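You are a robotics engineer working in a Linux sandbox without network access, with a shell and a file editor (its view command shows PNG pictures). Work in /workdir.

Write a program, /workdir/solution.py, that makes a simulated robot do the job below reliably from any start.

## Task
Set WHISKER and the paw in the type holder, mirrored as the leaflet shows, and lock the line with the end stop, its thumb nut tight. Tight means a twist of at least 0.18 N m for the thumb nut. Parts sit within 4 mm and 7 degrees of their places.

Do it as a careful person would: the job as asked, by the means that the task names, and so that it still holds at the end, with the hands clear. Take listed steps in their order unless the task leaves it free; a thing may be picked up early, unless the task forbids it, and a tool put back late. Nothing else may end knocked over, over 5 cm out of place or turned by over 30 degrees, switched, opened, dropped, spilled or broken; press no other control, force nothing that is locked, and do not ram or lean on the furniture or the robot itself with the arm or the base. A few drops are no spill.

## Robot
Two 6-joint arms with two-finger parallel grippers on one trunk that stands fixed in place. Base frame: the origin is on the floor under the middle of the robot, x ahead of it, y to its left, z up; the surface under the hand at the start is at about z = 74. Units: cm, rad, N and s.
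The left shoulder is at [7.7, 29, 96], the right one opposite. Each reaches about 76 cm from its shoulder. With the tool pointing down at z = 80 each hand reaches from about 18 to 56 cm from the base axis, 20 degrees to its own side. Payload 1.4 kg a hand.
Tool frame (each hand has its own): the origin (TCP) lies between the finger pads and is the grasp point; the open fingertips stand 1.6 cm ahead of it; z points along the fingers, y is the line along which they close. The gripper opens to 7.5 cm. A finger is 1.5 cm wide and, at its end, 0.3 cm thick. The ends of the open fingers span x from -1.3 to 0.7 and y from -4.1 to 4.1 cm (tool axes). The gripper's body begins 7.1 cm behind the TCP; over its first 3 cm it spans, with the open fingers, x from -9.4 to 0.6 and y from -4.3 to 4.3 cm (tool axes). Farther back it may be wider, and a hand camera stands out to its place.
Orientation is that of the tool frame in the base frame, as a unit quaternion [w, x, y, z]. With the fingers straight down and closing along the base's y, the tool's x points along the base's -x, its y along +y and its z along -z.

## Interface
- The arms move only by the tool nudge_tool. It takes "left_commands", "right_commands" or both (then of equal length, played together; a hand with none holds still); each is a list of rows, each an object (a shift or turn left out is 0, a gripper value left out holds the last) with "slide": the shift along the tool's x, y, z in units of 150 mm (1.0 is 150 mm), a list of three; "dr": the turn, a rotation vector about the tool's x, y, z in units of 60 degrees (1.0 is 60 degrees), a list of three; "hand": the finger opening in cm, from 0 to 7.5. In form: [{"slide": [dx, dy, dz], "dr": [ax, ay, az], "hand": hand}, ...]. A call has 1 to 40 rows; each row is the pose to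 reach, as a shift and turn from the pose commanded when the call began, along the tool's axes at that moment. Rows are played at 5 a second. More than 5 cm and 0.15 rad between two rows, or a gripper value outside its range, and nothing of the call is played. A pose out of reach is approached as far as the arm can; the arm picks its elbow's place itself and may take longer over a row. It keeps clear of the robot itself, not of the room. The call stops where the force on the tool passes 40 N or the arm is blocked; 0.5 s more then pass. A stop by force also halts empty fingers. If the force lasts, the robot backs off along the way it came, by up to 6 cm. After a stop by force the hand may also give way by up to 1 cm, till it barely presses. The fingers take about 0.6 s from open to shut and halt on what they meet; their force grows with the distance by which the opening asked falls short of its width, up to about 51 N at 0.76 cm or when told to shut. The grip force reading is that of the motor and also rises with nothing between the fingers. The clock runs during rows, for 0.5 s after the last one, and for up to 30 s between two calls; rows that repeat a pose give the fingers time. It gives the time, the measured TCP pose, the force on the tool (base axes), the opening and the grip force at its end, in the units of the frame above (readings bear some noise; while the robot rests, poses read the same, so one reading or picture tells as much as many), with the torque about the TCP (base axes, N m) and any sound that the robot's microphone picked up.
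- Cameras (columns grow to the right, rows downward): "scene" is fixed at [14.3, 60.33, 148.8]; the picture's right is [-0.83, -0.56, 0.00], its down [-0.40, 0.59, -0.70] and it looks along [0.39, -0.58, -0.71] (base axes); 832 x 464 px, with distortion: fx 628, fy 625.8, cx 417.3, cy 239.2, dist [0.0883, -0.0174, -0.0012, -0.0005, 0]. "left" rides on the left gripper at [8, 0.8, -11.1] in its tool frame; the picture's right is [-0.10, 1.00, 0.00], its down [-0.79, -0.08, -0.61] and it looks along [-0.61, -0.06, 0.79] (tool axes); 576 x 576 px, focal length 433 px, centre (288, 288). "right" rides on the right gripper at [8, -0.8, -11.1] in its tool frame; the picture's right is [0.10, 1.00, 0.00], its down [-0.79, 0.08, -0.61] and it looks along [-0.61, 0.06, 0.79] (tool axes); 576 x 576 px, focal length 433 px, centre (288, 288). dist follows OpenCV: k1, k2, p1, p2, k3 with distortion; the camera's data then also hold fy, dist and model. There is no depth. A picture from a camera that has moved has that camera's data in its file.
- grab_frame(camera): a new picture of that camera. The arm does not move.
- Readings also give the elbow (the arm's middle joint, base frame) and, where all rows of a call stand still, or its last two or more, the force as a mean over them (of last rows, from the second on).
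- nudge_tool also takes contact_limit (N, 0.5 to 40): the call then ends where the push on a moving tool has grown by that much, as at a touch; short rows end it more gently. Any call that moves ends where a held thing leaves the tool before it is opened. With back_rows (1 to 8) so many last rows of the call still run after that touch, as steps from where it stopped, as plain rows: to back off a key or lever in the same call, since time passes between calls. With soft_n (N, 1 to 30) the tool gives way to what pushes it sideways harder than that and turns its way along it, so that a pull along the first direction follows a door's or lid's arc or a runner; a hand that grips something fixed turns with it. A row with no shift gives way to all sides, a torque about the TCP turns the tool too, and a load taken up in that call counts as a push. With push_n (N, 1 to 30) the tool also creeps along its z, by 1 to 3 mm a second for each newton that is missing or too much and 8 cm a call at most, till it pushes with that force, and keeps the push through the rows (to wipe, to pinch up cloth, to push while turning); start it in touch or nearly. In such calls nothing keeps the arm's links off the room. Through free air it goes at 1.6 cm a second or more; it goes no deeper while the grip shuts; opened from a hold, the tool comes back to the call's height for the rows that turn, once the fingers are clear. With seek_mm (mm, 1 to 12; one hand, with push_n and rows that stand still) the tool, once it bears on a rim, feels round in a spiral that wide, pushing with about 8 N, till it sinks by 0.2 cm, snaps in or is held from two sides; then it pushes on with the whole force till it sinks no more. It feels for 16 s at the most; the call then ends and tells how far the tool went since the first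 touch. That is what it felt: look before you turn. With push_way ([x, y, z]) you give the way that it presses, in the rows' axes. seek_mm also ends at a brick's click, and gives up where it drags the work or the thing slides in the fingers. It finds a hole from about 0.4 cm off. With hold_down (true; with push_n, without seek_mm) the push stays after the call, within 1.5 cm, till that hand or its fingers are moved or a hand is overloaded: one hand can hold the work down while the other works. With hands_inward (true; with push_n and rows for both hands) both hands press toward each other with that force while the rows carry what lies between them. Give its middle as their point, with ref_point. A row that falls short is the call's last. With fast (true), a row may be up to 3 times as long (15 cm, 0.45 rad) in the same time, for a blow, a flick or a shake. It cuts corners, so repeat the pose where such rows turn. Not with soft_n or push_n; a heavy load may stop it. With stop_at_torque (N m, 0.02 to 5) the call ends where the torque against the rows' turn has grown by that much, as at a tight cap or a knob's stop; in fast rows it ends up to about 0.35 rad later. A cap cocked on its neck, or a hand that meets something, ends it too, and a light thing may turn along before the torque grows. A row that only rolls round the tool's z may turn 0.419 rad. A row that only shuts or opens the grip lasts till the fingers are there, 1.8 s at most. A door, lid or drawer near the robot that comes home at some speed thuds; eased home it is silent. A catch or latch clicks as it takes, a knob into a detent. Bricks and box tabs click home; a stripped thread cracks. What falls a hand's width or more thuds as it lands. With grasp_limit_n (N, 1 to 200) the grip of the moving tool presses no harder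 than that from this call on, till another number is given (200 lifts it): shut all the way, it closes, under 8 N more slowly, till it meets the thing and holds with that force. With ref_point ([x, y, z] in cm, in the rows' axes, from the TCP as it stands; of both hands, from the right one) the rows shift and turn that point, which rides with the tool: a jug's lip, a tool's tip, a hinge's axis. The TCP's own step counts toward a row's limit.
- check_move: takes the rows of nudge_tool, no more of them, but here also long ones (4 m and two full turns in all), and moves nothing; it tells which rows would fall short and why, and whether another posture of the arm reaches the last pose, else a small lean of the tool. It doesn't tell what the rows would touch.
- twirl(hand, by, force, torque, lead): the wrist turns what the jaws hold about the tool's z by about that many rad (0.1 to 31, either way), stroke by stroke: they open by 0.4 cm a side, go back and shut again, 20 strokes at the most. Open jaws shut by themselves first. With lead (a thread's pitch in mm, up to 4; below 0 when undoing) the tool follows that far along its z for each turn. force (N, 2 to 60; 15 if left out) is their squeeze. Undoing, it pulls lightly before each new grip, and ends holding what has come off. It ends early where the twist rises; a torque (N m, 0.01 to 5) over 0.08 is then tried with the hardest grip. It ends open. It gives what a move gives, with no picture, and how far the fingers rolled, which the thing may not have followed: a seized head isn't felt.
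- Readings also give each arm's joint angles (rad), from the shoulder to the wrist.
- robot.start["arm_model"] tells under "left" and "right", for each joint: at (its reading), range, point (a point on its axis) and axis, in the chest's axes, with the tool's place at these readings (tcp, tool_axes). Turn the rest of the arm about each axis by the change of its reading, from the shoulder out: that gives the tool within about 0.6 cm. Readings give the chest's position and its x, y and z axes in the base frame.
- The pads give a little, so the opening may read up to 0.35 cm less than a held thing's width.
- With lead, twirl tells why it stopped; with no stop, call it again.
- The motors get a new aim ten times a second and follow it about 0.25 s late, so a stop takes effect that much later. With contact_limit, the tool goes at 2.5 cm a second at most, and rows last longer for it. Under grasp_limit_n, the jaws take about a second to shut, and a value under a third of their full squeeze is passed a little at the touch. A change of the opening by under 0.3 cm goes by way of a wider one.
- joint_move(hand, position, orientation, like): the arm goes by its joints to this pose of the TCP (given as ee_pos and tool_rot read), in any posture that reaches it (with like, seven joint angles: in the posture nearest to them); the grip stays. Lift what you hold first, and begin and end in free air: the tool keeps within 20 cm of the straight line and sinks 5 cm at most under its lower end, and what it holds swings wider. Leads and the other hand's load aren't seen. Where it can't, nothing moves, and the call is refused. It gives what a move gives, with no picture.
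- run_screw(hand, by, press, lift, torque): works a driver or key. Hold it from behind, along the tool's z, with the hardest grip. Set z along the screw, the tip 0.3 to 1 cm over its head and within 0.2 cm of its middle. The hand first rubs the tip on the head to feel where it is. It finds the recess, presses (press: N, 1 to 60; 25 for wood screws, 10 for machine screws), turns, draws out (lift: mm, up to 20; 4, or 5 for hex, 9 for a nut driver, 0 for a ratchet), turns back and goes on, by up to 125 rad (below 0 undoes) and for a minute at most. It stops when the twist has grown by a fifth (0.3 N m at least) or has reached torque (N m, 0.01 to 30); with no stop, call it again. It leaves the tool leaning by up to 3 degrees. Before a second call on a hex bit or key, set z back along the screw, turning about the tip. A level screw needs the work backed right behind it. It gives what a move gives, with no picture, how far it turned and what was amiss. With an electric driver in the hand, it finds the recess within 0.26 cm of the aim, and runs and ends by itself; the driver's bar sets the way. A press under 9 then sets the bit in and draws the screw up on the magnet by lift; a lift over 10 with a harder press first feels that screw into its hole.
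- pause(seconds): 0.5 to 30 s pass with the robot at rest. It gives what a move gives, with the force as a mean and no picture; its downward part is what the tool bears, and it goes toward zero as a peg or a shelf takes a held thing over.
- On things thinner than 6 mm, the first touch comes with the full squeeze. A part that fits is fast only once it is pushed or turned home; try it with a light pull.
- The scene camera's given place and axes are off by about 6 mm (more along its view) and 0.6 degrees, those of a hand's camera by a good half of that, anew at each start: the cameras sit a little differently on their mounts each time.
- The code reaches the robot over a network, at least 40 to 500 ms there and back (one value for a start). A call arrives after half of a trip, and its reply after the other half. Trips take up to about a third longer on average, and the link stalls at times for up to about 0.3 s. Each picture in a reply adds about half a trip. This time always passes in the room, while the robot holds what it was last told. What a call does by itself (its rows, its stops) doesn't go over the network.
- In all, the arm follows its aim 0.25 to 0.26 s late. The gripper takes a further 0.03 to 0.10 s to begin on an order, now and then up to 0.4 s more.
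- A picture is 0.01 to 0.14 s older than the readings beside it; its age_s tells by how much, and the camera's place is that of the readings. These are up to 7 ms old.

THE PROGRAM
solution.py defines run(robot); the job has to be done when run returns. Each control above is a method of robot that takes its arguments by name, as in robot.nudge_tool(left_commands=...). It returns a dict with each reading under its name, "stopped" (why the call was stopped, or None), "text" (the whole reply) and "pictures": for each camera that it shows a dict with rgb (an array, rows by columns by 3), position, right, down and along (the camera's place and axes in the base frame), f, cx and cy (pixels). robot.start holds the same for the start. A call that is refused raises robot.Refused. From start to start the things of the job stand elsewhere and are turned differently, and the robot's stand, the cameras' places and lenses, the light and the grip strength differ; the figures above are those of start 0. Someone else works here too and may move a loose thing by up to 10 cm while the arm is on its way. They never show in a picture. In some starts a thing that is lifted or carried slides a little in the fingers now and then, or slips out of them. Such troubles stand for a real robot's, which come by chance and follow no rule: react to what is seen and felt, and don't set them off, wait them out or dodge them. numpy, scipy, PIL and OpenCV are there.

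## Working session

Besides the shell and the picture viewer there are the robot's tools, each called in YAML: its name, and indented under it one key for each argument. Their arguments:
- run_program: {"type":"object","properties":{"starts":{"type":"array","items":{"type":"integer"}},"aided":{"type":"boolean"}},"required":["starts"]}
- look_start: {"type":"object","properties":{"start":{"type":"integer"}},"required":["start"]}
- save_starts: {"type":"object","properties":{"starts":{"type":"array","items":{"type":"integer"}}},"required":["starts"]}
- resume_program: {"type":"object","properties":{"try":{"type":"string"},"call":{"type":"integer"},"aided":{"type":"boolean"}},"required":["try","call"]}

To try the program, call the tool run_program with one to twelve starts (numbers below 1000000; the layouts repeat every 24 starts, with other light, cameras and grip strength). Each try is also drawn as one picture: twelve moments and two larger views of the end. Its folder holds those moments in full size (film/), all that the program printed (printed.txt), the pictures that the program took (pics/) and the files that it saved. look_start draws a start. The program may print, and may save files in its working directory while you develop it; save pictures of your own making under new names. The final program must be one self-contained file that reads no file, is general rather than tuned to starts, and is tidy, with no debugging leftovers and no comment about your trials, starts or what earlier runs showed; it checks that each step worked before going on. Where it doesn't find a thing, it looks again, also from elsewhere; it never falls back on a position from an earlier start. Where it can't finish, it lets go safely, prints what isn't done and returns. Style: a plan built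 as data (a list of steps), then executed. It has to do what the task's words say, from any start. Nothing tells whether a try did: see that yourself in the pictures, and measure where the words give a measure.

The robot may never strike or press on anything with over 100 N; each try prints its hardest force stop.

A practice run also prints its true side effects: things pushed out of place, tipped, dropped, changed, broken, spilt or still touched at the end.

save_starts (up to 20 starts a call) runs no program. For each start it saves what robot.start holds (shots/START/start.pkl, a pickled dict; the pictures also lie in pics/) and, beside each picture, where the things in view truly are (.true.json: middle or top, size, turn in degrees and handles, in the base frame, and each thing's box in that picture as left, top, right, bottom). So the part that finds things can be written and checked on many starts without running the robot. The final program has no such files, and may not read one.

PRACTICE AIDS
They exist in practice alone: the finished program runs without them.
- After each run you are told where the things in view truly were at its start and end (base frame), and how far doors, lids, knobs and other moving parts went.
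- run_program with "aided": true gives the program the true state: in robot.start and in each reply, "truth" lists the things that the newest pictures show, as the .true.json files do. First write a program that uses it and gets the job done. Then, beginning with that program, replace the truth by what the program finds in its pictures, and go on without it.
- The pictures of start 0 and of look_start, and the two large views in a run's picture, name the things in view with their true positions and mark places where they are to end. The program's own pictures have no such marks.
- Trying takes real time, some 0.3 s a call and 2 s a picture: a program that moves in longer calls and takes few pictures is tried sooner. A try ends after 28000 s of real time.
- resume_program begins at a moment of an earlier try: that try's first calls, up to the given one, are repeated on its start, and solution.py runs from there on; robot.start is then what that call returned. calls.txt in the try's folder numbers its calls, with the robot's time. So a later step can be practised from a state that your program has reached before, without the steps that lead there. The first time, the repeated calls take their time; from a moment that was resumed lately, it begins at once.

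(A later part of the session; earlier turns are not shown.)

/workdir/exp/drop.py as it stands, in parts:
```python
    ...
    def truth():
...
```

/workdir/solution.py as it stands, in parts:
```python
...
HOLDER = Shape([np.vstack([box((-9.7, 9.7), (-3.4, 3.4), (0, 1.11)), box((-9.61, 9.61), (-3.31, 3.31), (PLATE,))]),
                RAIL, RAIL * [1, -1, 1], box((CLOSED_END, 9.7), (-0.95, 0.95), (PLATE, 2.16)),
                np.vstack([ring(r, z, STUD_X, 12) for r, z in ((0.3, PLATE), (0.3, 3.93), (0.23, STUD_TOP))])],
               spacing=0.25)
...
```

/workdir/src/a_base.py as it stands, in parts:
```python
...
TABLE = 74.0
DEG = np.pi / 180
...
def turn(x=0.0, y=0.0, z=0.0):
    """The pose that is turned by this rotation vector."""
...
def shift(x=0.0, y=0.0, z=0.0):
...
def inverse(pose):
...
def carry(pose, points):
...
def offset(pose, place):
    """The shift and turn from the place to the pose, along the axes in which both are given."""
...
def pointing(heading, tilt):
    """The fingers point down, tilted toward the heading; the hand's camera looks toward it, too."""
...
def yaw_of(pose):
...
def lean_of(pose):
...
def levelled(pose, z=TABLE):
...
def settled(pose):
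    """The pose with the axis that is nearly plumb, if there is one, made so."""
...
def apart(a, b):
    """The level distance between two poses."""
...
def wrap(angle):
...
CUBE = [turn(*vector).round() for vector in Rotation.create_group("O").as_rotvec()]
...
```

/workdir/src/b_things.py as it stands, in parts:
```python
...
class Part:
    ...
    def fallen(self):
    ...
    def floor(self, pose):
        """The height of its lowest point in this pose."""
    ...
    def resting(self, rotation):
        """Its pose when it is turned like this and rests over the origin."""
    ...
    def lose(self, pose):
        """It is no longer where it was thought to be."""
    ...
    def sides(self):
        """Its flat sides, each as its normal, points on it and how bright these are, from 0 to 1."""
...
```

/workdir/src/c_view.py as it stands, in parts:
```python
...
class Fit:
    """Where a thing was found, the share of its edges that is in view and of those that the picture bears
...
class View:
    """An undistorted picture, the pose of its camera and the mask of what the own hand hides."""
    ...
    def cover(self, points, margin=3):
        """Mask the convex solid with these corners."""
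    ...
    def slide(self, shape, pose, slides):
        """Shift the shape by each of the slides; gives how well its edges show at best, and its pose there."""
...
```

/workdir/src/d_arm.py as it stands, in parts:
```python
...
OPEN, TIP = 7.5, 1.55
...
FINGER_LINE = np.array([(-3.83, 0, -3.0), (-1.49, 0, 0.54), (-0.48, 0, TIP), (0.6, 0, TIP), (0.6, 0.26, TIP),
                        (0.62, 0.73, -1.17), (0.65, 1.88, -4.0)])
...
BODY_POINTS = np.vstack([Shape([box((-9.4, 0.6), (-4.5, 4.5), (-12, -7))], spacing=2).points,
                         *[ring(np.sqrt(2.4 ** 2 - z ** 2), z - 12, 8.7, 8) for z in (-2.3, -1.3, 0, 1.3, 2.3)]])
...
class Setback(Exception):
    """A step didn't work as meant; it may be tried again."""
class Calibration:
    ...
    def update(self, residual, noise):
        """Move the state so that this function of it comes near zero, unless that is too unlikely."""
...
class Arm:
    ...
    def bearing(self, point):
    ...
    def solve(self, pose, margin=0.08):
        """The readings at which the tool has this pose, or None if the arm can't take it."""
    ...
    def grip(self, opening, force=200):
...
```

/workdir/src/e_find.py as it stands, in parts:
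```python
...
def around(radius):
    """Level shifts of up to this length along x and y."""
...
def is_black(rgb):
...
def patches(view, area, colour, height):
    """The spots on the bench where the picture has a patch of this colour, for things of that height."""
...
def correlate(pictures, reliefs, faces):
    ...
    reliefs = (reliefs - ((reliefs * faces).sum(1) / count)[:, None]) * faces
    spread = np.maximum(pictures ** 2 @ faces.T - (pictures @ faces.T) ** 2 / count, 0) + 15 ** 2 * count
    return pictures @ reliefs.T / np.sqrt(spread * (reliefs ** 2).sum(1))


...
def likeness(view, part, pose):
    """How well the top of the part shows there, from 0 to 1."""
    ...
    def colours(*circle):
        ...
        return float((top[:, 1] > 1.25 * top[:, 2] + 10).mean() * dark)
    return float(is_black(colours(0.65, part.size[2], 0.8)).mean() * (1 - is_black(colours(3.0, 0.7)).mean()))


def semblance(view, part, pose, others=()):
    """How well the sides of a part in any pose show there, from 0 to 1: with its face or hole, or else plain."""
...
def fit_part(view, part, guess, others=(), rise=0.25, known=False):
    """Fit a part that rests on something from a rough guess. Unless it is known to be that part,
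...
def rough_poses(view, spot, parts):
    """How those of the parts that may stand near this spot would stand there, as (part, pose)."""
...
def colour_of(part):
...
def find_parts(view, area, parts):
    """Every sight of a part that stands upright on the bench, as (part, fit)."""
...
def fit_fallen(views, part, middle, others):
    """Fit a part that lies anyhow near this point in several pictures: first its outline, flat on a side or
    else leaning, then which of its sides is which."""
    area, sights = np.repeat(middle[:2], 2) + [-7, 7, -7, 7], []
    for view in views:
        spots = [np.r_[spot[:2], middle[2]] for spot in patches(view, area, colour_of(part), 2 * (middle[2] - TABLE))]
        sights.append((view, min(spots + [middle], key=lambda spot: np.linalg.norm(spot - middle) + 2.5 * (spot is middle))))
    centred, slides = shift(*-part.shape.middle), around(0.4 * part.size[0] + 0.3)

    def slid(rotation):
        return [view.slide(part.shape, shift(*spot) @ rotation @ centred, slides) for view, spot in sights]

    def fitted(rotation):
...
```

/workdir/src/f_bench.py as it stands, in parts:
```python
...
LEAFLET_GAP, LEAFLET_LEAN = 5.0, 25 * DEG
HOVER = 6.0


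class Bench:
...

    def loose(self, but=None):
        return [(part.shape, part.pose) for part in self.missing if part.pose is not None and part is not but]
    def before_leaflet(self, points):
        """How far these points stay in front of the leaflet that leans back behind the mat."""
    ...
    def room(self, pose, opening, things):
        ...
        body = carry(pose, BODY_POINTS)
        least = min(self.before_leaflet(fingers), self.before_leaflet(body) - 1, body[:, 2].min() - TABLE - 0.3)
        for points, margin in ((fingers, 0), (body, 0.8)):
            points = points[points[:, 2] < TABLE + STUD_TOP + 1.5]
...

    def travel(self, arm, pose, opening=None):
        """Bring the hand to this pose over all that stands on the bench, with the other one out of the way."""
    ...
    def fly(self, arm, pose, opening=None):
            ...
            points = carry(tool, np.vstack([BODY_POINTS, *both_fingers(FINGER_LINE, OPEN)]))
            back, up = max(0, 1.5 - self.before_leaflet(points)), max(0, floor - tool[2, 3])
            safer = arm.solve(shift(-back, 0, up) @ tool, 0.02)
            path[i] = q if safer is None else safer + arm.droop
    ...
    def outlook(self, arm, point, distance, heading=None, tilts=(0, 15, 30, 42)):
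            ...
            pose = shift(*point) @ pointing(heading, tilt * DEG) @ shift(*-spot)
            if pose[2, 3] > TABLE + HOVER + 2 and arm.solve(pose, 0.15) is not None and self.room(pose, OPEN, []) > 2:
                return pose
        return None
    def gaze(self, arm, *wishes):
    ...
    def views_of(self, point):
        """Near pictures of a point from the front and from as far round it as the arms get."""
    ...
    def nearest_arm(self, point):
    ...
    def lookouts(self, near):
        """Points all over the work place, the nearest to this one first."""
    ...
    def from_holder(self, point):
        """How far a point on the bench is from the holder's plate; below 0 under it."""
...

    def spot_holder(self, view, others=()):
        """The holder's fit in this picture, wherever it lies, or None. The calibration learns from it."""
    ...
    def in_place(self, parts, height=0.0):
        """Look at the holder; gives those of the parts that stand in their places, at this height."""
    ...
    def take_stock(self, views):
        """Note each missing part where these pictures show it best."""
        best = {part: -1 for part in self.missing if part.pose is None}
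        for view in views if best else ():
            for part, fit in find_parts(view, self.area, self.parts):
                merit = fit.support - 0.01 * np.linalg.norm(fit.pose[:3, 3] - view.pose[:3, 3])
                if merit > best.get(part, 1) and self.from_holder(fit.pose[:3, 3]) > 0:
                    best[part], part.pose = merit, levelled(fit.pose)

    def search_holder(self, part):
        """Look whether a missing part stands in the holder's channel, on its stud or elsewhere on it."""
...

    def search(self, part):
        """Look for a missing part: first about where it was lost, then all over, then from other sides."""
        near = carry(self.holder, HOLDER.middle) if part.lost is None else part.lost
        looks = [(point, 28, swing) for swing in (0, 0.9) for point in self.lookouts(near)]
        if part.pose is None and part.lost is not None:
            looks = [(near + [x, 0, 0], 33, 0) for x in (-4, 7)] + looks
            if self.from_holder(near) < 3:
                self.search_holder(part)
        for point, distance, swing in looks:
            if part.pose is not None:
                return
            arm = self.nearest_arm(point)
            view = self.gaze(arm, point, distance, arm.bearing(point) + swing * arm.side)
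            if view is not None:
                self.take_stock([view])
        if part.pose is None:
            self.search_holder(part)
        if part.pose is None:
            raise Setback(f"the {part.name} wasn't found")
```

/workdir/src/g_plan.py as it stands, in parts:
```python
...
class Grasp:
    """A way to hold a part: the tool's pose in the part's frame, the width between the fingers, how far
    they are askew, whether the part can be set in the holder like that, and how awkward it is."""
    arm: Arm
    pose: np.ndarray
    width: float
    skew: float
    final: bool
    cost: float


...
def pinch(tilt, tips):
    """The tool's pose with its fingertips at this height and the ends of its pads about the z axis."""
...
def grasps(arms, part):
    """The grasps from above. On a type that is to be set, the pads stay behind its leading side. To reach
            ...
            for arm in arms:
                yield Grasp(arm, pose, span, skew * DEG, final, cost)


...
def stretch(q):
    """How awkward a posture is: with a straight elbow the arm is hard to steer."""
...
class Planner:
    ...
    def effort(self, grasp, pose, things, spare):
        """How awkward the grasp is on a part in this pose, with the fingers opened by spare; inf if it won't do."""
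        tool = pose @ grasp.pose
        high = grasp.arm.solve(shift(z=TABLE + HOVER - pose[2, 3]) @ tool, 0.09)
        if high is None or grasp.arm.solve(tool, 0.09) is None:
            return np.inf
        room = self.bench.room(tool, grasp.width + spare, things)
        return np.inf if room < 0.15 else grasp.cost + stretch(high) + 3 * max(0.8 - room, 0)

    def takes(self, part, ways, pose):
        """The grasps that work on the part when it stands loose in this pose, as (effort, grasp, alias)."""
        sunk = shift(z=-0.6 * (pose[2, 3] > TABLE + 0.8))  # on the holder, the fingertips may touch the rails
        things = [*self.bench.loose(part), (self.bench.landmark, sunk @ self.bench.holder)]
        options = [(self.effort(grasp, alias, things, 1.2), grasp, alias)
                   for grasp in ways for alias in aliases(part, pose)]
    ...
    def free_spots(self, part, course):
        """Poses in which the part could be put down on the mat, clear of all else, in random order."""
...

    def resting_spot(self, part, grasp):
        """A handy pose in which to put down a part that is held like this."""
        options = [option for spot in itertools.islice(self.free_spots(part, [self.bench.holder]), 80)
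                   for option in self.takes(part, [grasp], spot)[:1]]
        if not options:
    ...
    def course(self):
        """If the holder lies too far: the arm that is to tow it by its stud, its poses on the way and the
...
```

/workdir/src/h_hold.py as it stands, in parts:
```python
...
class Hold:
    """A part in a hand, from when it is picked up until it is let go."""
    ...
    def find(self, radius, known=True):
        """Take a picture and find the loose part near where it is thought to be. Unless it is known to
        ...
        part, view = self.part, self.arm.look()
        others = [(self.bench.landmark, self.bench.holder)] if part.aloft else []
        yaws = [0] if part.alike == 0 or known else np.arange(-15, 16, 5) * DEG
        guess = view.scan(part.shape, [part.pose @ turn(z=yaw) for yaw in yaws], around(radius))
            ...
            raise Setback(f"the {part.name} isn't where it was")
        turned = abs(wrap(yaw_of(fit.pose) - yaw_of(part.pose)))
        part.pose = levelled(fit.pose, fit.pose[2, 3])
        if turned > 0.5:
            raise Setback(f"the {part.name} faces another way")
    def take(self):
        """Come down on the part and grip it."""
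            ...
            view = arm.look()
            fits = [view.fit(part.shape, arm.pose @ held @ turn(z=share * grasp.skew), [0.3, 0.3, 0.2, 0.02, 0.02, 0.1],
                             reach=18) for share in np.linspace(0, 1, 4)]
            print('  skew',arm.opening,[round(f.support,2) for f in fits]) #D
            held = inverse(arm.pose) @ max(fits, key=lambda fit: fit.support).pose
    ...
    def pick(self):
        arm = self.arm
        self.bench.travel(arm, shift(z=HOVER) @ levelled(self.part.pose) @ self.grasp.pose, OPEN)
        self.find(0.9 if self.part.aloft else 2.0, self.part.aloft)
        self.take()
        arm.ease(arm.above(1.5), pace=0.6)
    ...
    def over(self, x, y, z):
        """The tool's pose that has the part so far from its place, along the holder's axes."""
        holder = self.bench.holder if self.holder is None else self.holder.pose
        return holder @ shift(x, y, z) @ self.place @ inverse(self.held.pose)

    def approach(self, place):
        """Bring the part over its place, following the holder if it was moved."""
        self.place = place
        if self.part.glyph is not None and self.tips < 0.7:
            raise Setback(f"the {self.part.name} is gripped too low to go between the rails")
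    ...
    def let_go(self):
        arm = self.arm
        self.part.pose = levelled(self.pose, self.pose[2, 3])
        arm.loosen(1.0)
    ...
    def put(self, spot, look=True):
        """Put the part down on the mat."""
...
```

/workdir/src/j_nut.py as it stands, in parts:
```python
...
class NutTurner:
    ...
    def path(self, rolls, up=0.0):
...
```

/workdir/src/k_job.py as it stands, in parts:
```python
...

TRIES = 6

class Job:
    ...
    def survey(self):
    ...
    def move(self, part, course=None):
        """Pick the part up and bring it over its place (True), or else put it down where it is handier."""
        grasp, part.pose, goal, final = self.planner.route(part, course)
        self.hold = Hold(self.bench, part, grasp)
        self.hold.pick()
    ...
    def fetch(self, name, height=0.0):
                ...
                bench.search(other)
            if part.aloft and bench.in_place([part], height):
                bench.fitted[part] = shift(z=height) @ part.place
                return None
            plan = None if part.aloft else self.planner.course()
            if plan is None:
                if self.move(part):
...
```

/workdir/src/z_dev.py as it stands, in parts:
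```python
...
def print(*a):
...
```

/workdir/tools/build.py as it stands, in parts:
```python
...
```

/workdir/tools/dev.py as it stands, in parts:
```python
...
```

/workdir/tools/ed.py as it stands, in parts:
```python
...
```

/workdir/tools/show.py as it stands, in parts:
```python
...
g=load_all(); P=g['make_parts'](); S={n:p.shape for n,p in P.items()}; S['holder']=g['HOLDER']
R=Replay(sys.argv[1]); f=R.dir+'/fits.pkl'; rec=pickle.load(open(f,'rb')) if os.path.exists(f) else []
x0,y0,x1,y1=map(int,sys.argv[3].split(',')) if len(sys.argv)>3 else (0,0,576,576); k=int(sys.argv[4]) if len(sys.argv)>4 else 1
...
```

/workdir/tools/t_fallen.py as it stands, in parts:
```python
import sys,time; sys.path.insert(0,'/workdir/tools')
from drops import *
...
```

View /workdir/view/a.png

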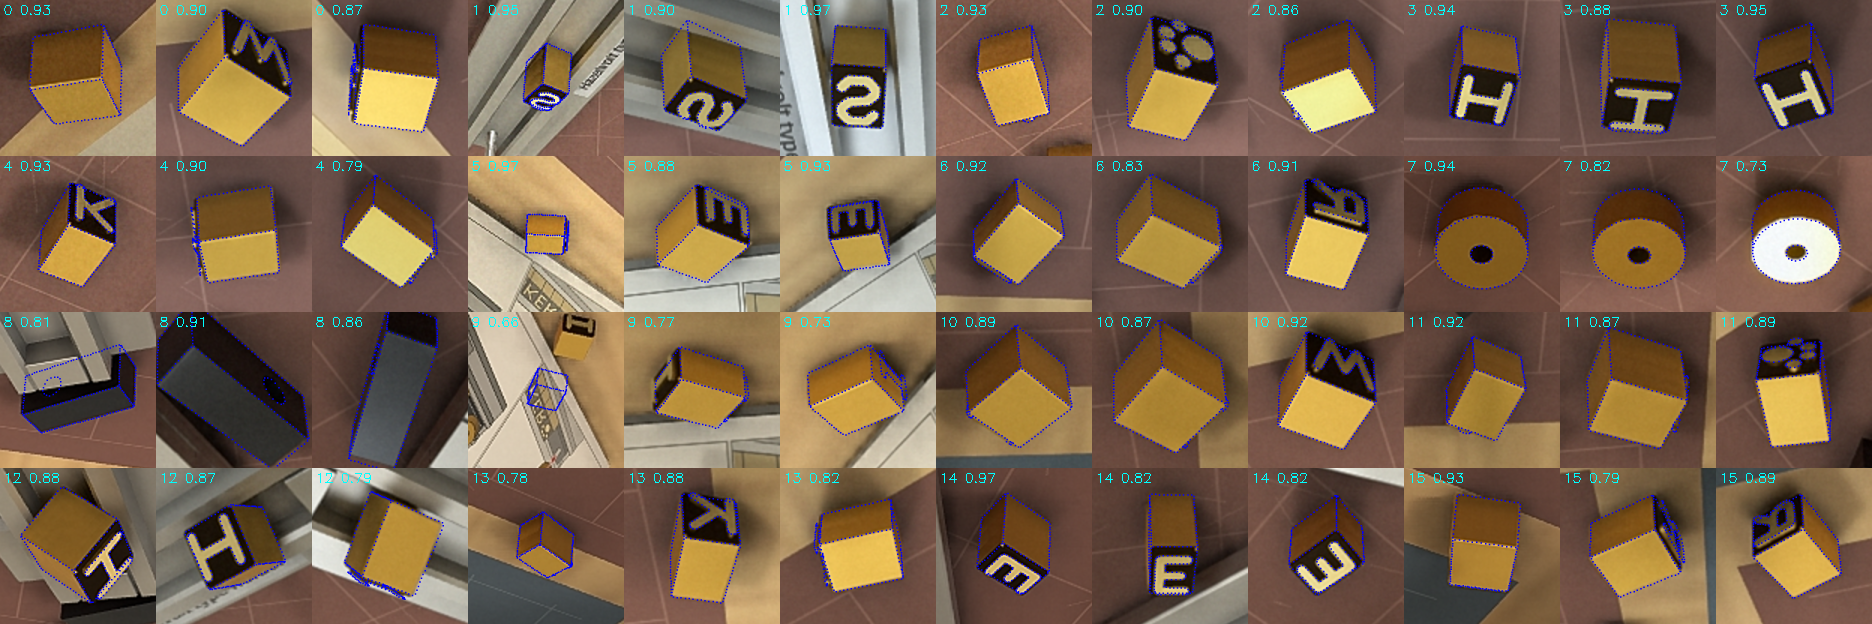

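```bash
cd /workdir; cat > /tmp/e4.py <<'E'
import sys; sys.path.insert(0,'/workdir/tools')
from ed import sub
sub('e_find.py','''    area, sights = np.repeat(middle[:2], 2) + [-7, 7, -7, 7], []
    for view in views:
        spots = [np.r_[spot[:2], middle[2]] for spot in patches(view, area, colour_of(part), 2 * (middle[2] - TABLE))]
        sights.append((view, min(spots + [middle], key=lambda spot: np.linalg.norm(spot - middle) + 2.5 * (spot is middle))))
    centred, slides = shift(*-part.shape.middle), around(0.4 * part.size[0] + 0.3)

    def slid(rotation):
        return [view.slide(part.shape, shift(*spot) @ rotation @ centred, slides) for view, spot in sights]
''','''    area, height = np.repeat(middle[:2], 2) + [-7, 7, -7, 7], middle[2] - TABLE
    found = [[spot + [0, 0, height] for spot in patches(view, area, colour_of(part), 2 * height)] for view in views]
    for radius in (3.0, 1.5):
        spots = [min((spot for spot in own if np.linalg.norm(spot - middle) < radius),
                     key=lambda spot: np.linalg.norm(spot - middle), default=middle) for own in found]
        middle = np.median(spots, 0)
    centred, slides = shift(*-part.shape.middle), around(1.2)

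    def slid(rotation):
        return [view.slide(part.shape, shift(*spot) @ rotation @ centred, slides) for view, spot in zip(views, spots)]
''')
# ---- bench
sub('f_bench.py','''    def loose(self, but=None):''','''    def aloft(self, part, pose):
        """Whether a part in this pose lies on the holder or against it, rather than flat on the bench."""
        high = part.floor(pose) > TABLE + 0.7 or np.abs(pose[2, :3]).max() < 0.99
        return high and self.from_holder(carry(pose, part.shape.middle)) < 1

    def loose(self, but=None):''')
sub('f_bench.py','''        least = min(self.before_leaflet(fingers), self.before_leaflet(body) - 1, body[:, 2].min() - TABLE - 0.3)
''','''        least = min(self.before_leaflet(fingers), self.before_leaflet(body) - 1, body[:, 2].min() - TABLE - 0.3,
                    2 * (fingers[:, 2].min() - TABLE))
''')
sub('f_bench.py','''    def travel(self, arm, pose, opening=None):''','''    def overhang(self, pose):
        """How far the hand in this pose hangs low over what lies to the sides of the mat."""
        body = carry(pose, BODY_POINTS)
        ys = body[body[:, 2] < TABLE + 3, 1]
        return np.max([self.mat[2] - 4 - ys, ys - self.mat[3] - 4], initial=0)

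    def travel(self, arm, pose, opening=None):''')
sub('f_bench.py','''            back, up = max(0, 1.5 - self.before_leaflet(points)), max(0, floor - tool[2, 3])
''','''            back = max(0, 1.5 - self.before_leaflet(points))
            up = max(0, floor - tool[2, 3], floor - 3 - points[:, 2].min())
''')
sub('f_bench.py','''            if pose[2, 3] > TABLE + HOVER + 2 and arm.solve(pose, 0.15) is not None and self.room(pose, OPEN, []) > 2:
''','''            clear = pose[0, 3] > TRUNK_GAP and pose[2, 3] > TABLE + HOVER + 2 and self.room(pose, OPEN, []) > 2
            if clear and arm.solve(pose, 0.15) is not None:
''')
sub('f_bench.py','HOVER = 6.0\n','HOVER, TRUNK_GAP = 6.0, 23.0\n')
sub('f_bench.py','''        """Note each missing part where these pictures show it best."""
        best = {part: -1 for part in self.missing if part.pose is None}
        for view in views if best else ():
            for part, fit in find_parts(view, self.area, self.parts):
                merit = fit.support - 0.01 * np.linalg.norm(fit.pose[:3, 3] - view.pose[:3, 3])
                if merit > best.get(part, 1) and self.from_holder(fit.pose[:3, 3]) > 0:
                    best[part], part.pose = merit, levelled(fit.pose)
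''','''        """Note each missing part where these pictures show it best. Gives where they show upright parts."""
        best, spots = {part: -1 for part in self.missing if part.pose is None}, []
        for view in views if best else ():
            for part, fit in find_parts(view, self.area, self.parts):
                merit = fit.support - 0.01 * np.linalg.norm(fit.pose[:3, 3] - view.pose[:3, 3])
                if self.from_holder(fit.pose[:3, 3]) > 0:
                    spots.append(fit.pose)
                    if merit > best.get(part, 1):
                        best[part], part.pose = merit, levelled(fit.pose)
        return spots

    def strays(self, view, part, upright):
        """The spots where this picture has something of the part's colour that is none of the upright parts."""
        known = upright + [pose for _, pose in self.loose()]
        view = copy.copy(view)
        view.free = view.free.copy()
        for other, place in self.fitted.items():
            view.cover(carry(self.holder @ place, other.shape.corners), 6)
        spots = [spot for spot in patches(view, self.area, colour_of(part), 2.0) if self.from_holder(spot) > 0.5]
        spots += [spot for spot in patches(view, self.area, colour_of(part), 5.0) if self.from_holder(spot) < 1]
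        return [spot for spot in spots if self.before_leaflet(spot[None]) > 0
                and all(apart(shift(*spot), pose) > 1.3 for pose in known)]

    def study(self, part, spot):
        """Look at what lies at this spot from several sides. If it is the part, note how it lies."""
        near = self.from_holder(spot)
        middle = spot + [0, 0, 2.5 if near < 0 else 1]
        views = self.views_of(middle)
        fit = fit_fallen(views, part, middle, [(self.landmark, self.holder)] * bool(near < 4)) if views else Fit(None)
        print('  study',part.name,spot,len(views),'%.2f'%fit.support,'' if fit.pose is None else ('lean %.0f'%(lean_of(fit.pose)/DEG),carry(fit.pose,part.shape.middle))) #D
        if fit.support > 0.62 and fit.shown > 0.7:
            part.pose = fit.pose
''')
s=open('/workdir/src/f_bench.py').read(); i=s.index('    def search(self, part):')
s=s[:i]+'''    def search(self, part):
        """Look for a missing part: first about where it was lost, then all over, then from other sides.
        One that was lost may have fallen over."""
        if part.pose is not None:
            return
        near = carry(self.holder, HOLDER.middle) if part.lost is None else part.lost
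        rounds = [[(point, 28, swing)] for swing in (0, 0.9) for point in self.lookouts(near)]
        if part.lost is not None:
            rounds.insert(0, [(near + [x, 0, 0], 33, 0) for x in (-5, 7)])
            if self.from_holder(near) < 3:
                self.search_holder(part)
        studied = []
        for looks in rounds:
            strays = []
            for point, distance, swing in looks:
                arm = self.nearest_arm(point)
                view = part.pose is None and self.gaze(arm, point, distance, arm.bearing(point) + swing * arm.side)
                if view:
                    strays += self.strays(view, part, self.take_stock([view]))
            for spot in sorted(strays, key=lambda spot: np.linalg.norm(spot - near) + 3 * self.off_mat(spot)):
                likely = np.linalg.norm(spot - near) + 3 * self.off_mat(spot) < 22 + 3 * rounds.index(looks)
                if part.pose is None and part.lost is not None and likely and all(
                        np.linalg.norm(spot - other) > 2 for other in studied):
                    studied.append(spot)
                    self.study(part, spot)
        if part.pose is None:
            self.search_holder(part)
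        if part.pose is None:
            raise Setback(f"the {part.name} wasn't found")
'''
s=s.replace('''        for looks in rounds:
''','''        for count, looks in enumerate(rounds):
''').replace('3 * rounds.index(looks)','2 * count')
s=s.replace('''    def spot_holder(self''','''    def off_mat(self, point):
        return max(0, *(self.mat[::2] - point[:2]), *(point[:2] - self.mat[1::2]))

    def spot_holder(self''')
open('/workdir/src/f_bench.py','w').write(s)
# ---- planner
sub('g_plan.py','''    they are askew, whether the part can be set in the holder like that, and how awkward it is."""
    arm: Arm
    pose: np.ndarray
    width: float
    skew: float
    final: bool
    cost: float
''','''    they are askew, whether the part can be set in the holder like that, how awkward it is, and the poses
    in which the part can be put down with it."""
    arm: Arm
    part: Part
    pose: np.ndarray
    width: float
    skew: float
    final: bool
    cost: float
    rests: tuple = (np.eye(4),)

    def hovering(self, pose):
        """The tool's pose when the part is raised from this pose to where it is carried."""
        return shift(z=TABLE + HOVER - self.part.floor(pose)) @ pose @ self.pose
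''')
sub('g_plan.py','''                yield Grasp(arm, pose, span, skew * DEG, final, cost)
''','''                yield Grasp(arm, part, pose, span, skew * DEG, final, cost)


def fallen_grasps(arms, part, pose):
    """The grasps from above on a part that has fallen and lies like this. With the two steepest ones,
    the hand can tilt over by a right angle and put it down on the next side."""
    def deep(extent):
        return max(extent / 2 - 0.4, 0.45)

    for side in CUBE:
        if side[2] @ pose[2] < 0.45 or part.alike == 0 and side[1, 2]:
            continue
        length, width, height = np.abs(side[:3, :3]) @ np.ptp(part.shape.corners, axis=0)
        rest = part.resting(side)
        ways = [(pinch(tilt * DEG, tips), 0, tilt / 20 + (tips > deep(height)), (rest,))
                for tilt in (0, 20) for tips in (deep(height), height - 0.6)]
        ways += [(turn(z=skew * DEG) @ pinch(45 * DEG, deep(height)), skew * DEG, 4 + abs(skew) / 8, (rest,))
                 for skew in ((0, -15, 15, -30, 30) if part.alike else (0,))]
        for tilt in (49 * DEG, -41 * DEG):
            tool, sign = pinch(tilt, deep(height)), np.sign(tilt)
            ahead = length / 2 - deep(length) - (sign * carry(tool, FINGER_LINE)[:, 0]).max()
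            ways.append((shift(sign * ahead) @ tool, 0, 4, (rest, part.resting(turn(y=sign * np.pi / 2) @ side))))
        for (tool, skew, cost, rests), arm in itertools.product(ways, arms):
            span = width * np.cos(skew) + length * np.sin(abs(skew))
            yield Grasp(arm, part, inverse(rest) @ tool, span, skew, False, cost, rests)
''')
sub('g_plan.py','''        high = grasp.arm.solve(shift(z=TABLE + HOVER - pose[2, 3]) @ tool, 0.09)
        if high is None or grasp.arm.solve(tool, 0.09) is None:
            return np.inf
        room = self.bench.room(tool, grasp.width + spare, things)
        return np.inf if room < 0.15 else grasp.cost + stretch(high) + 3 * max(0.8 - room, 0)
''','''        high = grasp.arm.solve(grasp.hovering(pose), 0.09) if tool[2, 2] < -0.55 and tool[0, 3] > TRUNK_GAP else None
        if high is None or grasp.arm.solve(tool, 0.09) is None:
            return np.inf
        room = self.bench.room(tool, grasp.width + spare, things)
        return np.inf if room < 0.15 else grasp.cost + stretch(high) + 3 * max(0.8 - room, 0) + 2 * self.bench.overhang(tool)
''')
sub('g_plan.py','''        sunk = shift(z=-0.6 * (pose[2, 3] > TABLE + 0.8))  # on the holder, the fingertips may touch the rails
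        things = [*self.bench.loose(part), (self.bench.landmark, sunk @ self.bench.holder)]
''','''        holder = self.bench.holder
        if self.bench.aloft(part, pose):
            holder = shift(z=-0.6) @ holder  # the fingertips may touch the rails
        else:
            pose = shift(z=TABLE - part.floor(pose)) @ pose
        things = [*self.bench.loose(part), (self.bench.landmark, holder)]
''')
sub('g_plan.py','''    def resting_spot(self, part, grasp):''','''    def righting(self, part):
        """A fallen part's next move, like that of route: upright, else onto its side, else to where that can be done."""
        bench, best, route = self.bench, np.inf, None

        def onward(pose):
            if lean_of(pose) < 0.1:
                return min([6] + [option[0] for option in self.takes(part, finals, pose)])
            ways = [grasp for grasp in fallen_grasps(bench.arms, part, pose) if lean_of(grasp.rests[-1]) < lean_of(pose) - 1]
            return min([np.inf] + [option[0] for option in self.takes(part, ways, pose)])

        finals = [grasp for grasp in grasps(bench.arms, part) if grasp.final]
        things = [*bench.loose(part), (bench.landmark, bench.holder)]
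        takes = self.takes(part, list(fallen_grasps(bench.arms, part, part.pose)), part.pose)
        for quarters in range(3):
            options = [(*take, rest) for take in takes for rest in take[1].rests if round(lean_of(rest) / (90 * DEG)) == quarters]
            for count, spot in enumerate(self.free_spots(part, [bench.holder]) if options else ()):
                if count > 500 or best < options[0][0] + 5 + 0.05 * count:
                    break
                for first, grasp, alias, rest in options[:4]:
                    total = first + self.effort(grasp, spot @ rest, things, 1.2) + 0.02 * apart(spot, part.pose)
                    total += onward(spot @ rest) if total < best else 0
                    if total < best:
                        best, route = total, (grasp, alias, spot @ rest, False)
            if route is not None:
                print('righting',part.name,'%.1f'%best,'n',count,route[0].arm.hand,'lean %.0f -> %.0f'%(lean_of(part.pose)/DEG,lean_of(route[2])/DEG),'tilt %.0f'%(np.arccos(-(route[1]@route[0].pose)[2,2])/DEG),'skew %.0f'%(route[0].skew/DEG),part.pose[:2,3],route[2][:2,3]) #D
                return route
        raise Setback(f"no arm can stand the {part.name} up")

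    def resting_spot(self, part, grasp):''')
sub('g_plan.py','for option in self.takes(part, [grasp], spot)[:1]]','for option in self.takes(part, [grasp], spot @ grasp.rests[0])[:1]]')
# ---- hold
sub('h_hold.py','''        others = [(self.bench.landmark, self.bench.holder)] if part.aloft else []
''','''        others = [(self.bench.landmark, self.bench.holder)] if self.bench.from_holder(part.pose[:3, 3]) < 1 else []
''')
sub('h_hold.py','''        turned = abs(wrap(yaw_of(fit.pose) - yaw_of(part.pose)))
        part.pose = levelled(fit.pose, fit.pose[2, 3])
''','''        turned = np.linalg.norm(offset(fit.pose, part.pose)[3:])
        part.pose = settled(fit.pose)
''')
sub('h_hold.py','''            fits = [view.fit(part.shape, arm.pose @ held @ turn(z=share * grasp.skew), [0.3, 0.3, 0.2, 0.02, 0.02, 0.1],
                             reach=18) for share in np.linspace(0, 1, 4)]
''','''            up, middle = part.pose[2, :3], shift(*part.shape.middle)
            fits = [view.fit(part.shape, arm.pose @ held @ middle @ turn(*share * grasp.skew * up) @ inverse(middle),
                             np.r_[0.3 - 0.1 * up ** 2, 0.02 + 0.08 * up ** 2], reach=18) for share in np.linspace(0, 1, 4)]
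''')
sub('h_hold.py','''        arm = self.arm
        self.bench.travel(arm, shift(z=HOVER) @ levelled(self.part.pose) @ self.grasp.pose, OPEN)
        self.find(0.9 if self.part.aloft else 2.0, self.part.aloft)
''','''        arm, part = self.arm, self.part
        aloft = self.bench.aloft(part, part.pose)
        self.bench.travel(arm, self.grasp.hovering(part.pose), OPEN)
        self.find(0.9 if aloft else 2.0, aloft or part.fallen)
''')
sub('h_hold.py','self.part.pose = levelled(self.pose, self.pose[2, 3])','self.part.pose = settled(self.pose)')
# ---- job
sub('k_job.py','''        grasp, part.pose, goal, final = self.planner.route(part, course)
''','''        grasp, part.pose, goal, final = self.planner.righting(part) if part.fallen else self.planner.route(part, course)
''')
sub('k_job.py','''            if part.aloft and bench.in_place([part], height):
                bench.fitted[part] = shift(z=height) @ part.place
                return None
            plan = None if part.aloft else self.planner.course()
''','''            fallen = [other for other in bench.missing if other.fallen]
            if fallen:
                self.move(fallen[0])
                continue
            aloft = bench.aloft(part, part.pose)
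            if aloft and bench.in_place([part], height):
                bench.fitted[part] = shift(z=height) @ part.place
                return None
            plan = None if aloft else self.planner.course()
''')
sub('k_job.py','TRIES = 6','TRIES = 9')
E
python3 /tmp/e4.py; grep -n "aloft" src/*.py | grep -v "bench.aloft\|def aloft" | cut -c1-140; python3 tools/t_fallen.py 5 8 9 12 | grep -v "^   fallen"; cat tools/t_parts.py
```

```text
src/h_hold.py:83:        self.find(0.9 if aloft else 2.0, aloft or part.fallen)
src/k_job.py:47:            if aloft and bench.in_place([part], height):
src/k_job.py:50:            plan = None if aloft else self.planner.course()
5 E tilt 90 yaw 135.0 -> 0.91 3.0 lean 90 yaw -19 [-0.96  0.51  0.36] 2.2s
8 end stop tilt 90 yaw -140.0 -> 0.76 2.8 lean 90 yaw -139 [-0.74  0.03  0.22] 2.6s
9 I tilt 90 yaw -54.0 -> 0.80 3.0 lean 90 yaw -111 [-0.76 -0.55  0.4 ] 2.1s
12 H tilt 52 yaw 119.0 -> 0.86 3.0 lean 53 yaw 118 [-0.57 -0.13  0.12] 15.6s
from cached import *
good={}; bad=[]; ims=[]
for k in range(24,36):
    seen={}; t0=time.time(); V=views(k)
    for j,v in enumerate(V):
        area=C[k]['mat']+[-5,5.5,-8,8]
        for p,f in find_parts(v,area,PARTS):
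            T=tpose(v.truth[p.name]); e=apart(T,f.pose); a=abs(wrap((yaw_of(T)-yaw_of(f.pose))*p.alike))/max(p.alike,1)/DEG
            d=np.linalg.norm(f.pose[:3,3]-v.pose[:3,3])
            if e<2.2 and a<12: good.setdefault(p.name,[]).append((f.support,e,a,d)); seen.setdefault(p.name,[]).append(j)
            else:
                print('  bad',k,v.i,p.name,'sup %.2f shown %.2f e %.1f a %.0f d %.0f'%(f.support,f.shown,e,a,d))
                u=v.pixels(carry(f.pose,p.shape.middle))*3; ims.append(cv2.getRectSubPix(draw(v,[(p.shape,f.pose)],3),(200,200),tuple(map(float,u))))
    surv=[0,1,2]+[j for j,d in enumerate(C[k]['views']) if d['hand']=='right'][:3]
    print(k,'%.1fs/view'%((time.time()-t0)/len(V)),'missing in survey',[n for n in PARTS if not set(seen.get(n,[]))&set(surv)])
for n,g in good.items(): g=np.array(g); print(n,len(g),'sup',np.percentile(g[:,0],[0,10,50]),'err',np.percentile(g[:,1],[50,100]),'yaw',np.percentile(g[:,2],[50,100]))
if ims: mont(ims[:24],8,'view/a.png')
```

```bash
cd /workdir; sed -i 's/tool\[0, 3\] > TRUNK_GAP else/tool[0, 3] > TRUNK_GAP - 4 else/' src/g_plan.py; cat tools/cached.py; cd /workdir; PYTHONPATH=tools timeout 550 python3 tools/t_parts.py 2>&1 | tail -32
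```

```text
from sv import *
C=pickle.load(open('/tmp/cache.pkl','rb')); PARTS=make_parts()
def views(k):
    R=Replay(f'008_start{k}'); V=[]
    for d in C[k]['views']:
        v=View(R.reply(d['i'])['pictures'][d['hand']],d['pose']); v.free=np.unpackbits(d['free']).reshape(576,576); v.truth=R.truth(len(R.log)-1); v.i=d['i']; v.k=k; V.append(v)
    return V
def tpose(t): return flat(*t['centre'][:2],t['yaw']*DEG)
Traceback (most recent call last):
  File "/workdir/tools/t_parts.py", line 1, in <module>
    from cached import *
  File "/workdir/tools/cached.py", line 1, in <module>
    from sv import *
  File "/workdir/tools/sv.py", line 1, in <module>
    from replay import *
  File "/workdir/tools/replay.py", line 1, in <module>
    from dev import *
  File "/workdir/tools/dev.py", line 3, in <module>
    import numpy as np, cv2
ModuleNotFoundError: No module named 'cv2'
```

```bash
cd /workdir; timeout 560 python3 tools/t_parts.py 2>&1 | tail -32
```

```text
24 1.4s/view missing in survey []
25 1.0s/view missing in survey []
26 0.8s/view missing in survey []
27 0.7s/view missing in survey []
28 1.2s/view missing in survey []
  bad 29 18 K sup 0.85 shown 1.00 e 3.5 a 2 d 43
  bad 29 20 H sup 0.76 shown 1.00 e 3.1 a 4 d 37
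29 1.0s/view missing in survey ['H', 'E']
  bad 30 24 end stop sup 0.64 shown 1.00 e 20.5 a 80 d 32
30 1.0s/view missing in survey []
31 1.2s/view missing in survey ['K']
  bad 32 28 end stop sup 0.77 shown 1.00 e 0.6 a 177 d 47
32 1.1s/view missing in survey []
33 1.1s/view missing in survey []
  bad 34 18 end stop sup 0.70 shown 1.00 e 1.6 a 178 d 46
34 1.1s/view missing in survey []
35 0.9s/view missing in survey []
W 39 sup [0.79 0.83 0.9 ] err [0.52 1.55] yaw [0.8  2.19]
R 34 sup [0.62 0.75 0.88] err [0.74 1.98] yaw [0.96 6.  ]
K 34 sup [0.78 0.82 0.89] err [0.93 1.81] yaw [0.64 2.24]
thumb nut 43 sup [0.65 0.74 0.91] err [0.67 1.4 ] yaw [0. 0.]
H 43 sup [0.7  0.82 0.87] err [0.61 1.63] yaw [0.61 2.59]
paw 41 sup [0.7  0.8  0.87] err [0.75 1.9 ] yaw [0.61 2.65]
S 36 sup [0.71 0.83 0.87] err [0.54 1.33] yaw [0.44 3.19]
end stop 42 sup [0.64 0.83 0.92] err [0.63 1.85] yaw [0.28 1.58]
I 42 sup [0.65 0.74 0.84] err [0.81 1.88] yaw [1.07 4.52]
E 40 sup [0.61 0.77 0.85] err [0.72 1.97] yaw [0.92 4.18]
```

```bash
cd /workdir; python3 - <<'E'
import sys; sys.path.insert(0,'/workdir/tools')
from ed import sub
sub('e_find.py','''    return float(is_black(colours(0.65, part.size[2], 0.8)).mean() * (1 - is_black(colours(3.0, 0.7)).mean()))
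''','''    black = is_black(colours(0.65, part.size[2], 0.8)).mean() * (1 - is_black(colours(3.0, 0.7)).mean())
    return float(black * semblance(view, part, pose))
''')
E
cat > tools/t_stop.py <<'E'
from cached import *
part=PARTS['end stop']; good=[]
for k in range(24,36):
    for v in views(k):
        for p,f in find_parts(v,C[k]['mat']+[-5,5.5,-8,8],{'end stop':part}) if False else []: pass
        for spot in patches(v,C[k]['mat']+[-5,5.5,-8,8],is_black,1.4):
            fs=sorted((fit_part(v,part,pose) for _,pose in rough_poses(v,spot,[part])),key=lambda f:-f.support); f=fs[0]
            T=tpose(v.truth['end stop']); e=apart(T,f.pose); a=abs(wrap(yaw_of(T)-yaw_of(f.pose)))/DEG
            if e<2.2 and a<12 and f.shown>0.8: good.append((f.support,fs[1].support))
            elif f.support>0.45 and f.shown>0.8: print('bad',k,v.i,'%.2f e %.1f a %.0f'%(f.support,e,a))
good=np.array(good); print(len(good),np.sort(good[:,0]).round(2),np.sort(good[:,0]-good[:,1]).round(2)[:8])
R=Replay('036_start50'); rec=pickle.load(open(R.dir+'/fits.pkl','rb'))
for r in rec:
    if r['name']=='end stop' and r['call']>370:
        v=View(list(R.reply(r['call'])['pictures'].values())[0],r['cam']); pose=r['cam']@r['seen']
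        if r['support']>0.55: print(r['call'],'%.2f lik %.2f'%(r['support'],likeness(v,part,pose)),end='; ')
E
python3 tools/t_stop.py
```

```text
44 [0.63 0.65 0.72 0.73 0.75 0.79 0.79 0.81 0.83 0.84 0.84 0.85 0.85 0.85 0.87 0.87 0.88 0.88 0.89 0.89 0.89 0.89 0.89 0.89 0.89 0.9  0.9  0.92 0.93 0.93 0.93 0.93 0.93 0.94 0.94 0.94 0.95 0.95 0.95 0.95 0.96 0.96 0.98
 0.99] [0.11 0.24 0.25 0.27 0.28 0.28 0.29 0.31]
373 0.76 lik 0.15; 375 0.86 lik 0.99; 380 0.83 lik 0.94; 388 0.60 lik 0.05; 408 0.57 lik 0.04; 419 0.59 lik 0.29; 457 0.60 lik 0.19; 486 0.60 lik 0.07; 522 0.61 lik 0.09; 536 0.58 lik 0.05; 
```

```bash
cd /workdir; cat > exp/drop2.py <<'E'

def run(robot):
    import pickle
    job = Job(robot); b = job.bench; data = []; res = []
    job.survey()
    rng = np.random.default_rng(int(abs(robot.start['left_ee_pos'][0]) * 1000) + 1)
    names = globals().get('NAMES') or ['thumb nut', 'end stop', 'I', 'W', 'S', 'paw', 'K']
    def slim(v): return dict(rgb=v.rgb.astype(np.uint8), matrix=v.matrix, pose=v.pose.copy(), free=v.free)
    def truth(part):
        n = part.name if part.glyph is None else f'brass {part.name.lower()} type'
        return [t for _, _, r in _rec.log for t in r.get('truth') or [] if t['name'] == n][-1]
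    def topple(part):
        ways = [g for g in fallen_grasps(b.arms, part, part.pose) if lean_of(g.rests[-1]) > lean_of(part.pose) + 1 and (part.name != 'end stop' or g.width > 3)]
        takes = job.planner.takes(part, ways, part.pose)[:3]; things = [*b.loose(part), (b.landmark, b.holder)]
        opts = [(e + job.planner.effort(g, s @ g.rests[1], things, 1.2) + 0.3 * abs(s[0, 3] - 40), g, a, s @ g.rests[1]) for s in itertools.islice(job.planner.free_spots(part, [b.holder]), 150) for e, g, a in takes]
        if not opts: raise Setback('no topple')
        e, g, part.pose, goal = min(opts, key=lambda o: o[0]); print('topple', part.name, e)
        job.hold = Hold(b, part, g); job.hold.pick(); job.hold.put(goal)
    views_of = b.views_of
    def spy(point):
        views = views_of(point)
        data.append(dict(name=part.name, true=truth(part), spot=point, views=[slim(v) for v in views], holder=b.holder, mat=b.mat)); return views
    def recover(job, part):
        for _ in range(6):
            for other in b.missing: b.search(other)
            print('   truth', truth(part))
            fallen = [p for p in b.missing if p.fallen]
            if not fallen: return
            job.move(fallen[0])
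        raise Setback('loop')
    b.views_of = spy; globals()['SNAP'] = lambda *a: print('@', len(_rec.log) - 1)
    for k, name in enumerate(names):
        part = b.parts[name]
        try:
            if part.glyph is None:
                for _ in range(2): topple(part)
                part.lose(part.pose)
            else:
                takes = job.planner.takes(part, list(grasps(b.arms, part)), part.pose)
                if not takes or takes[0][0] > 8: continue
                _, grasp, part.pose = takes[0]
                hold = job.hold = Hold(b, part, grasp); hold.pick(); arm = hold.arm
                for _ in range(200):
                    if k % 2 == 0: p = carry(b.holder, [rng.uniform(-6, 8), rng.uniform(-2, 2), 0])
                    else: p = next(job.planner.free_spots(part, [b.holder]))[:3, 3]
                    tool = shift(*p) @ shift(z=8.5) @ pointing(arm.bearing(p) + rng.uniform(-1.5, 1.5), 0) @ turn(*rng.uniform(-0.75, 0.75, 2), 0)
                    if p[0] < 62 and arm.solve(tool, 0.15) is not None and b.room(tool, 3, []) > 2 and lean_of(tool @ hold.held.pose) > 0.55: break
                b.travel(arm, tool); arm.grip(OPEN); hold.held = None; robot.pause(seconds=1)
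                part.lose(tool)
        except Setback as e:
            print('EXP', name, e); part.lose(part.pose if part.pose is not None else shift(*part.lost)); job.attempt(('empty %d' % k, Job.empty_hand))
        t0 = truth(part); print('DROPPED', t0)
        ok = job.attempt(('recover ' + name, recover, part)); t = truth(part)
        res.append((name, t0['tilt'], t0['foot_top_z'][0], ok, t['tilt']))
        pickle.dump(data, open('drops.pkl', 'wb'))
        if not ok: break
    print('done', res)
E
python3 tools/build.py dev exp/drop2.py; cat > tools/t_right.py <<'E'
import sys,time; sys.path.insert(0,'/workdir/tools')
from replay import *
np.set_printoptions(precision=2,suppress=True,linewidth=220)
g=load_all(); globals().update({k:v for k,v in g.items() if not k.startswith('__')})
R=Replay('037_start59'); job=Job(R); b=job.bench; job.survey(); rng=np.random.default_rng(1)
for i in range(14):
    part=b.parts[['I','W','end stop','thumb nut'][i%4]]; old=part.pose
    spot=next(job.planner.free_spots(part,[b.holder])); side=CUBE[rng.integers(24)]
    while lean_of(side)<1: side=CUBE[rng.integers(24)]
    part.pose=spot@part.resting(side); t0=time.time()
    try:
        for n in range(5):
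            if not part.fallen: break
            part.pose=job.planner.righting(part)[2]
    except Setback as e: print(e,part.pose[:2,3])
    print('  %.1fs'%(time.time()-t0)); part.pose=old
E
python3 tools/t_right.py
```

```text
2327 lines
vote 0.63 mat [ 25.25  59.25 -19.25  26.25] missing []
righting I 5.8 n 16 right lean 90 -> 90 tilt 0 skew 0 [ 29.54 -16.12] [45.67 -5.4 ]
righting I 9.6 n 9 left lean 90 -> 0 tilt 49 skew 0 [45.67 -5.4 ] [27.55 -2.1 ]
  0.3s
righting W 5.4 n 8 left lean 90 -> 90 tilt 0 skew 0 [40.78 23.09] [30.12 13.48]
righting W 8.8 n 11 left lean 90 -> 0 tilt 41 skew 0 [30.12 13.48] [41.54  0.53]
  0.3s
righting end stop 10.6 n 13 left lean 90 -> 0 tilt 49 skew 0 [28.75 11.64] [27.4  -3.85]
  0.1s
righting thumb nut 13.8 n 81 left lean 180 -> 90 tilt 49 skew 0 [44.84 22.52] [27.94  9.6 ]
righting thumb nut 9.8 n 13 left lean 90 -> 0 tilt 41 skew 0 [27.94  9.6 ] [28.52  6.89]
  0.8s
righting I 13.9 n 99 left lean 180 -> 90 tilt 49 skew 0 [30.35 24.1 ] [29.35  9.8 ]
righting I 11.6 n 34 left lean 90 -> 0 tilt 49 skew 0 [29.35  9.8 ] [ 38.88 -14.86]
  0.7s
righting W 4.8 n 2 left lean 90 -> 90 tilt 0 skew 0 [41.94 23.44] [28.7   4.16]
righting W 9.1 n 2 right lean 90 -> 0 tilt 41 skew 0 [28.7   4.16] [ 31.28 -17.03]
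  0.2s
righting end stop 14.3 n 68 left lean 180 -> 90 tilt 49 skew 0 [40.87 21.18] [33.71 16.63]
righting end stop 8.6 n 7 right lean 90 -> 0 tilt 49 skew 0 [33.71 16.63] [27.83 12.59]
  0.4s
righting thumb nut 4.7 n 21 left lean 90 -> 90 tilt 0 skew 0 [51.46 23.24] [36.45 22.96]
righting thumb nut 9.7 n 25 left lean 90 -> 0 tilt 49 skew 0 [36.45 22.96] [34.55 23.81]
  0.5s
righting I 5.8 n 12 right lean 90 -> 90 tilt 0 skew 0 [42.77  4.14] [ 30.9  -14.64]
righting I 9.6 n 9 right lean 90 -> 0 tilt 41 skew 0 [ 30.9  -14.64] [43.75 -0.59]
  0.3s
righting W 9.0 n 4 left lean 90 -> 0 tilt 49 skew 0 [55.49 21.35] [28.74 12.28]
  0.0s
righting end stop 9.9 n 24 left lean 90 -> 0 tilt 49 skew 0 [55.66 21.67] [33.09 16.68]
  0.1s
righting thumb nut 4.4 n 1 left lean 90 -> 90 tilt 0 skew 0 [29.11  5.21] [36.21  3.33]
righting thumb nut 8.7 n 1 left lean 90 -> 0 tilt 49 skew 0 [36.21  3.33] [28.61  0.68]
  0.2s
righting I 9.9 n 9 left lean 90 -> 0 tilt 49 skew 0 [45.14 -4.55] [27.27 -9.39]
  0.1s
righting W 4.5 n 2 right lean 90 -> 90 tilt 0 skew 0 [29.85  3.77] [28.66 -2.15]
righting W 8.8 n 10 right lean 90 -> 0 tilt 41 skew 0 [28.66 -2.15] [ 42.18 -10.4 ]
  0.2s
```

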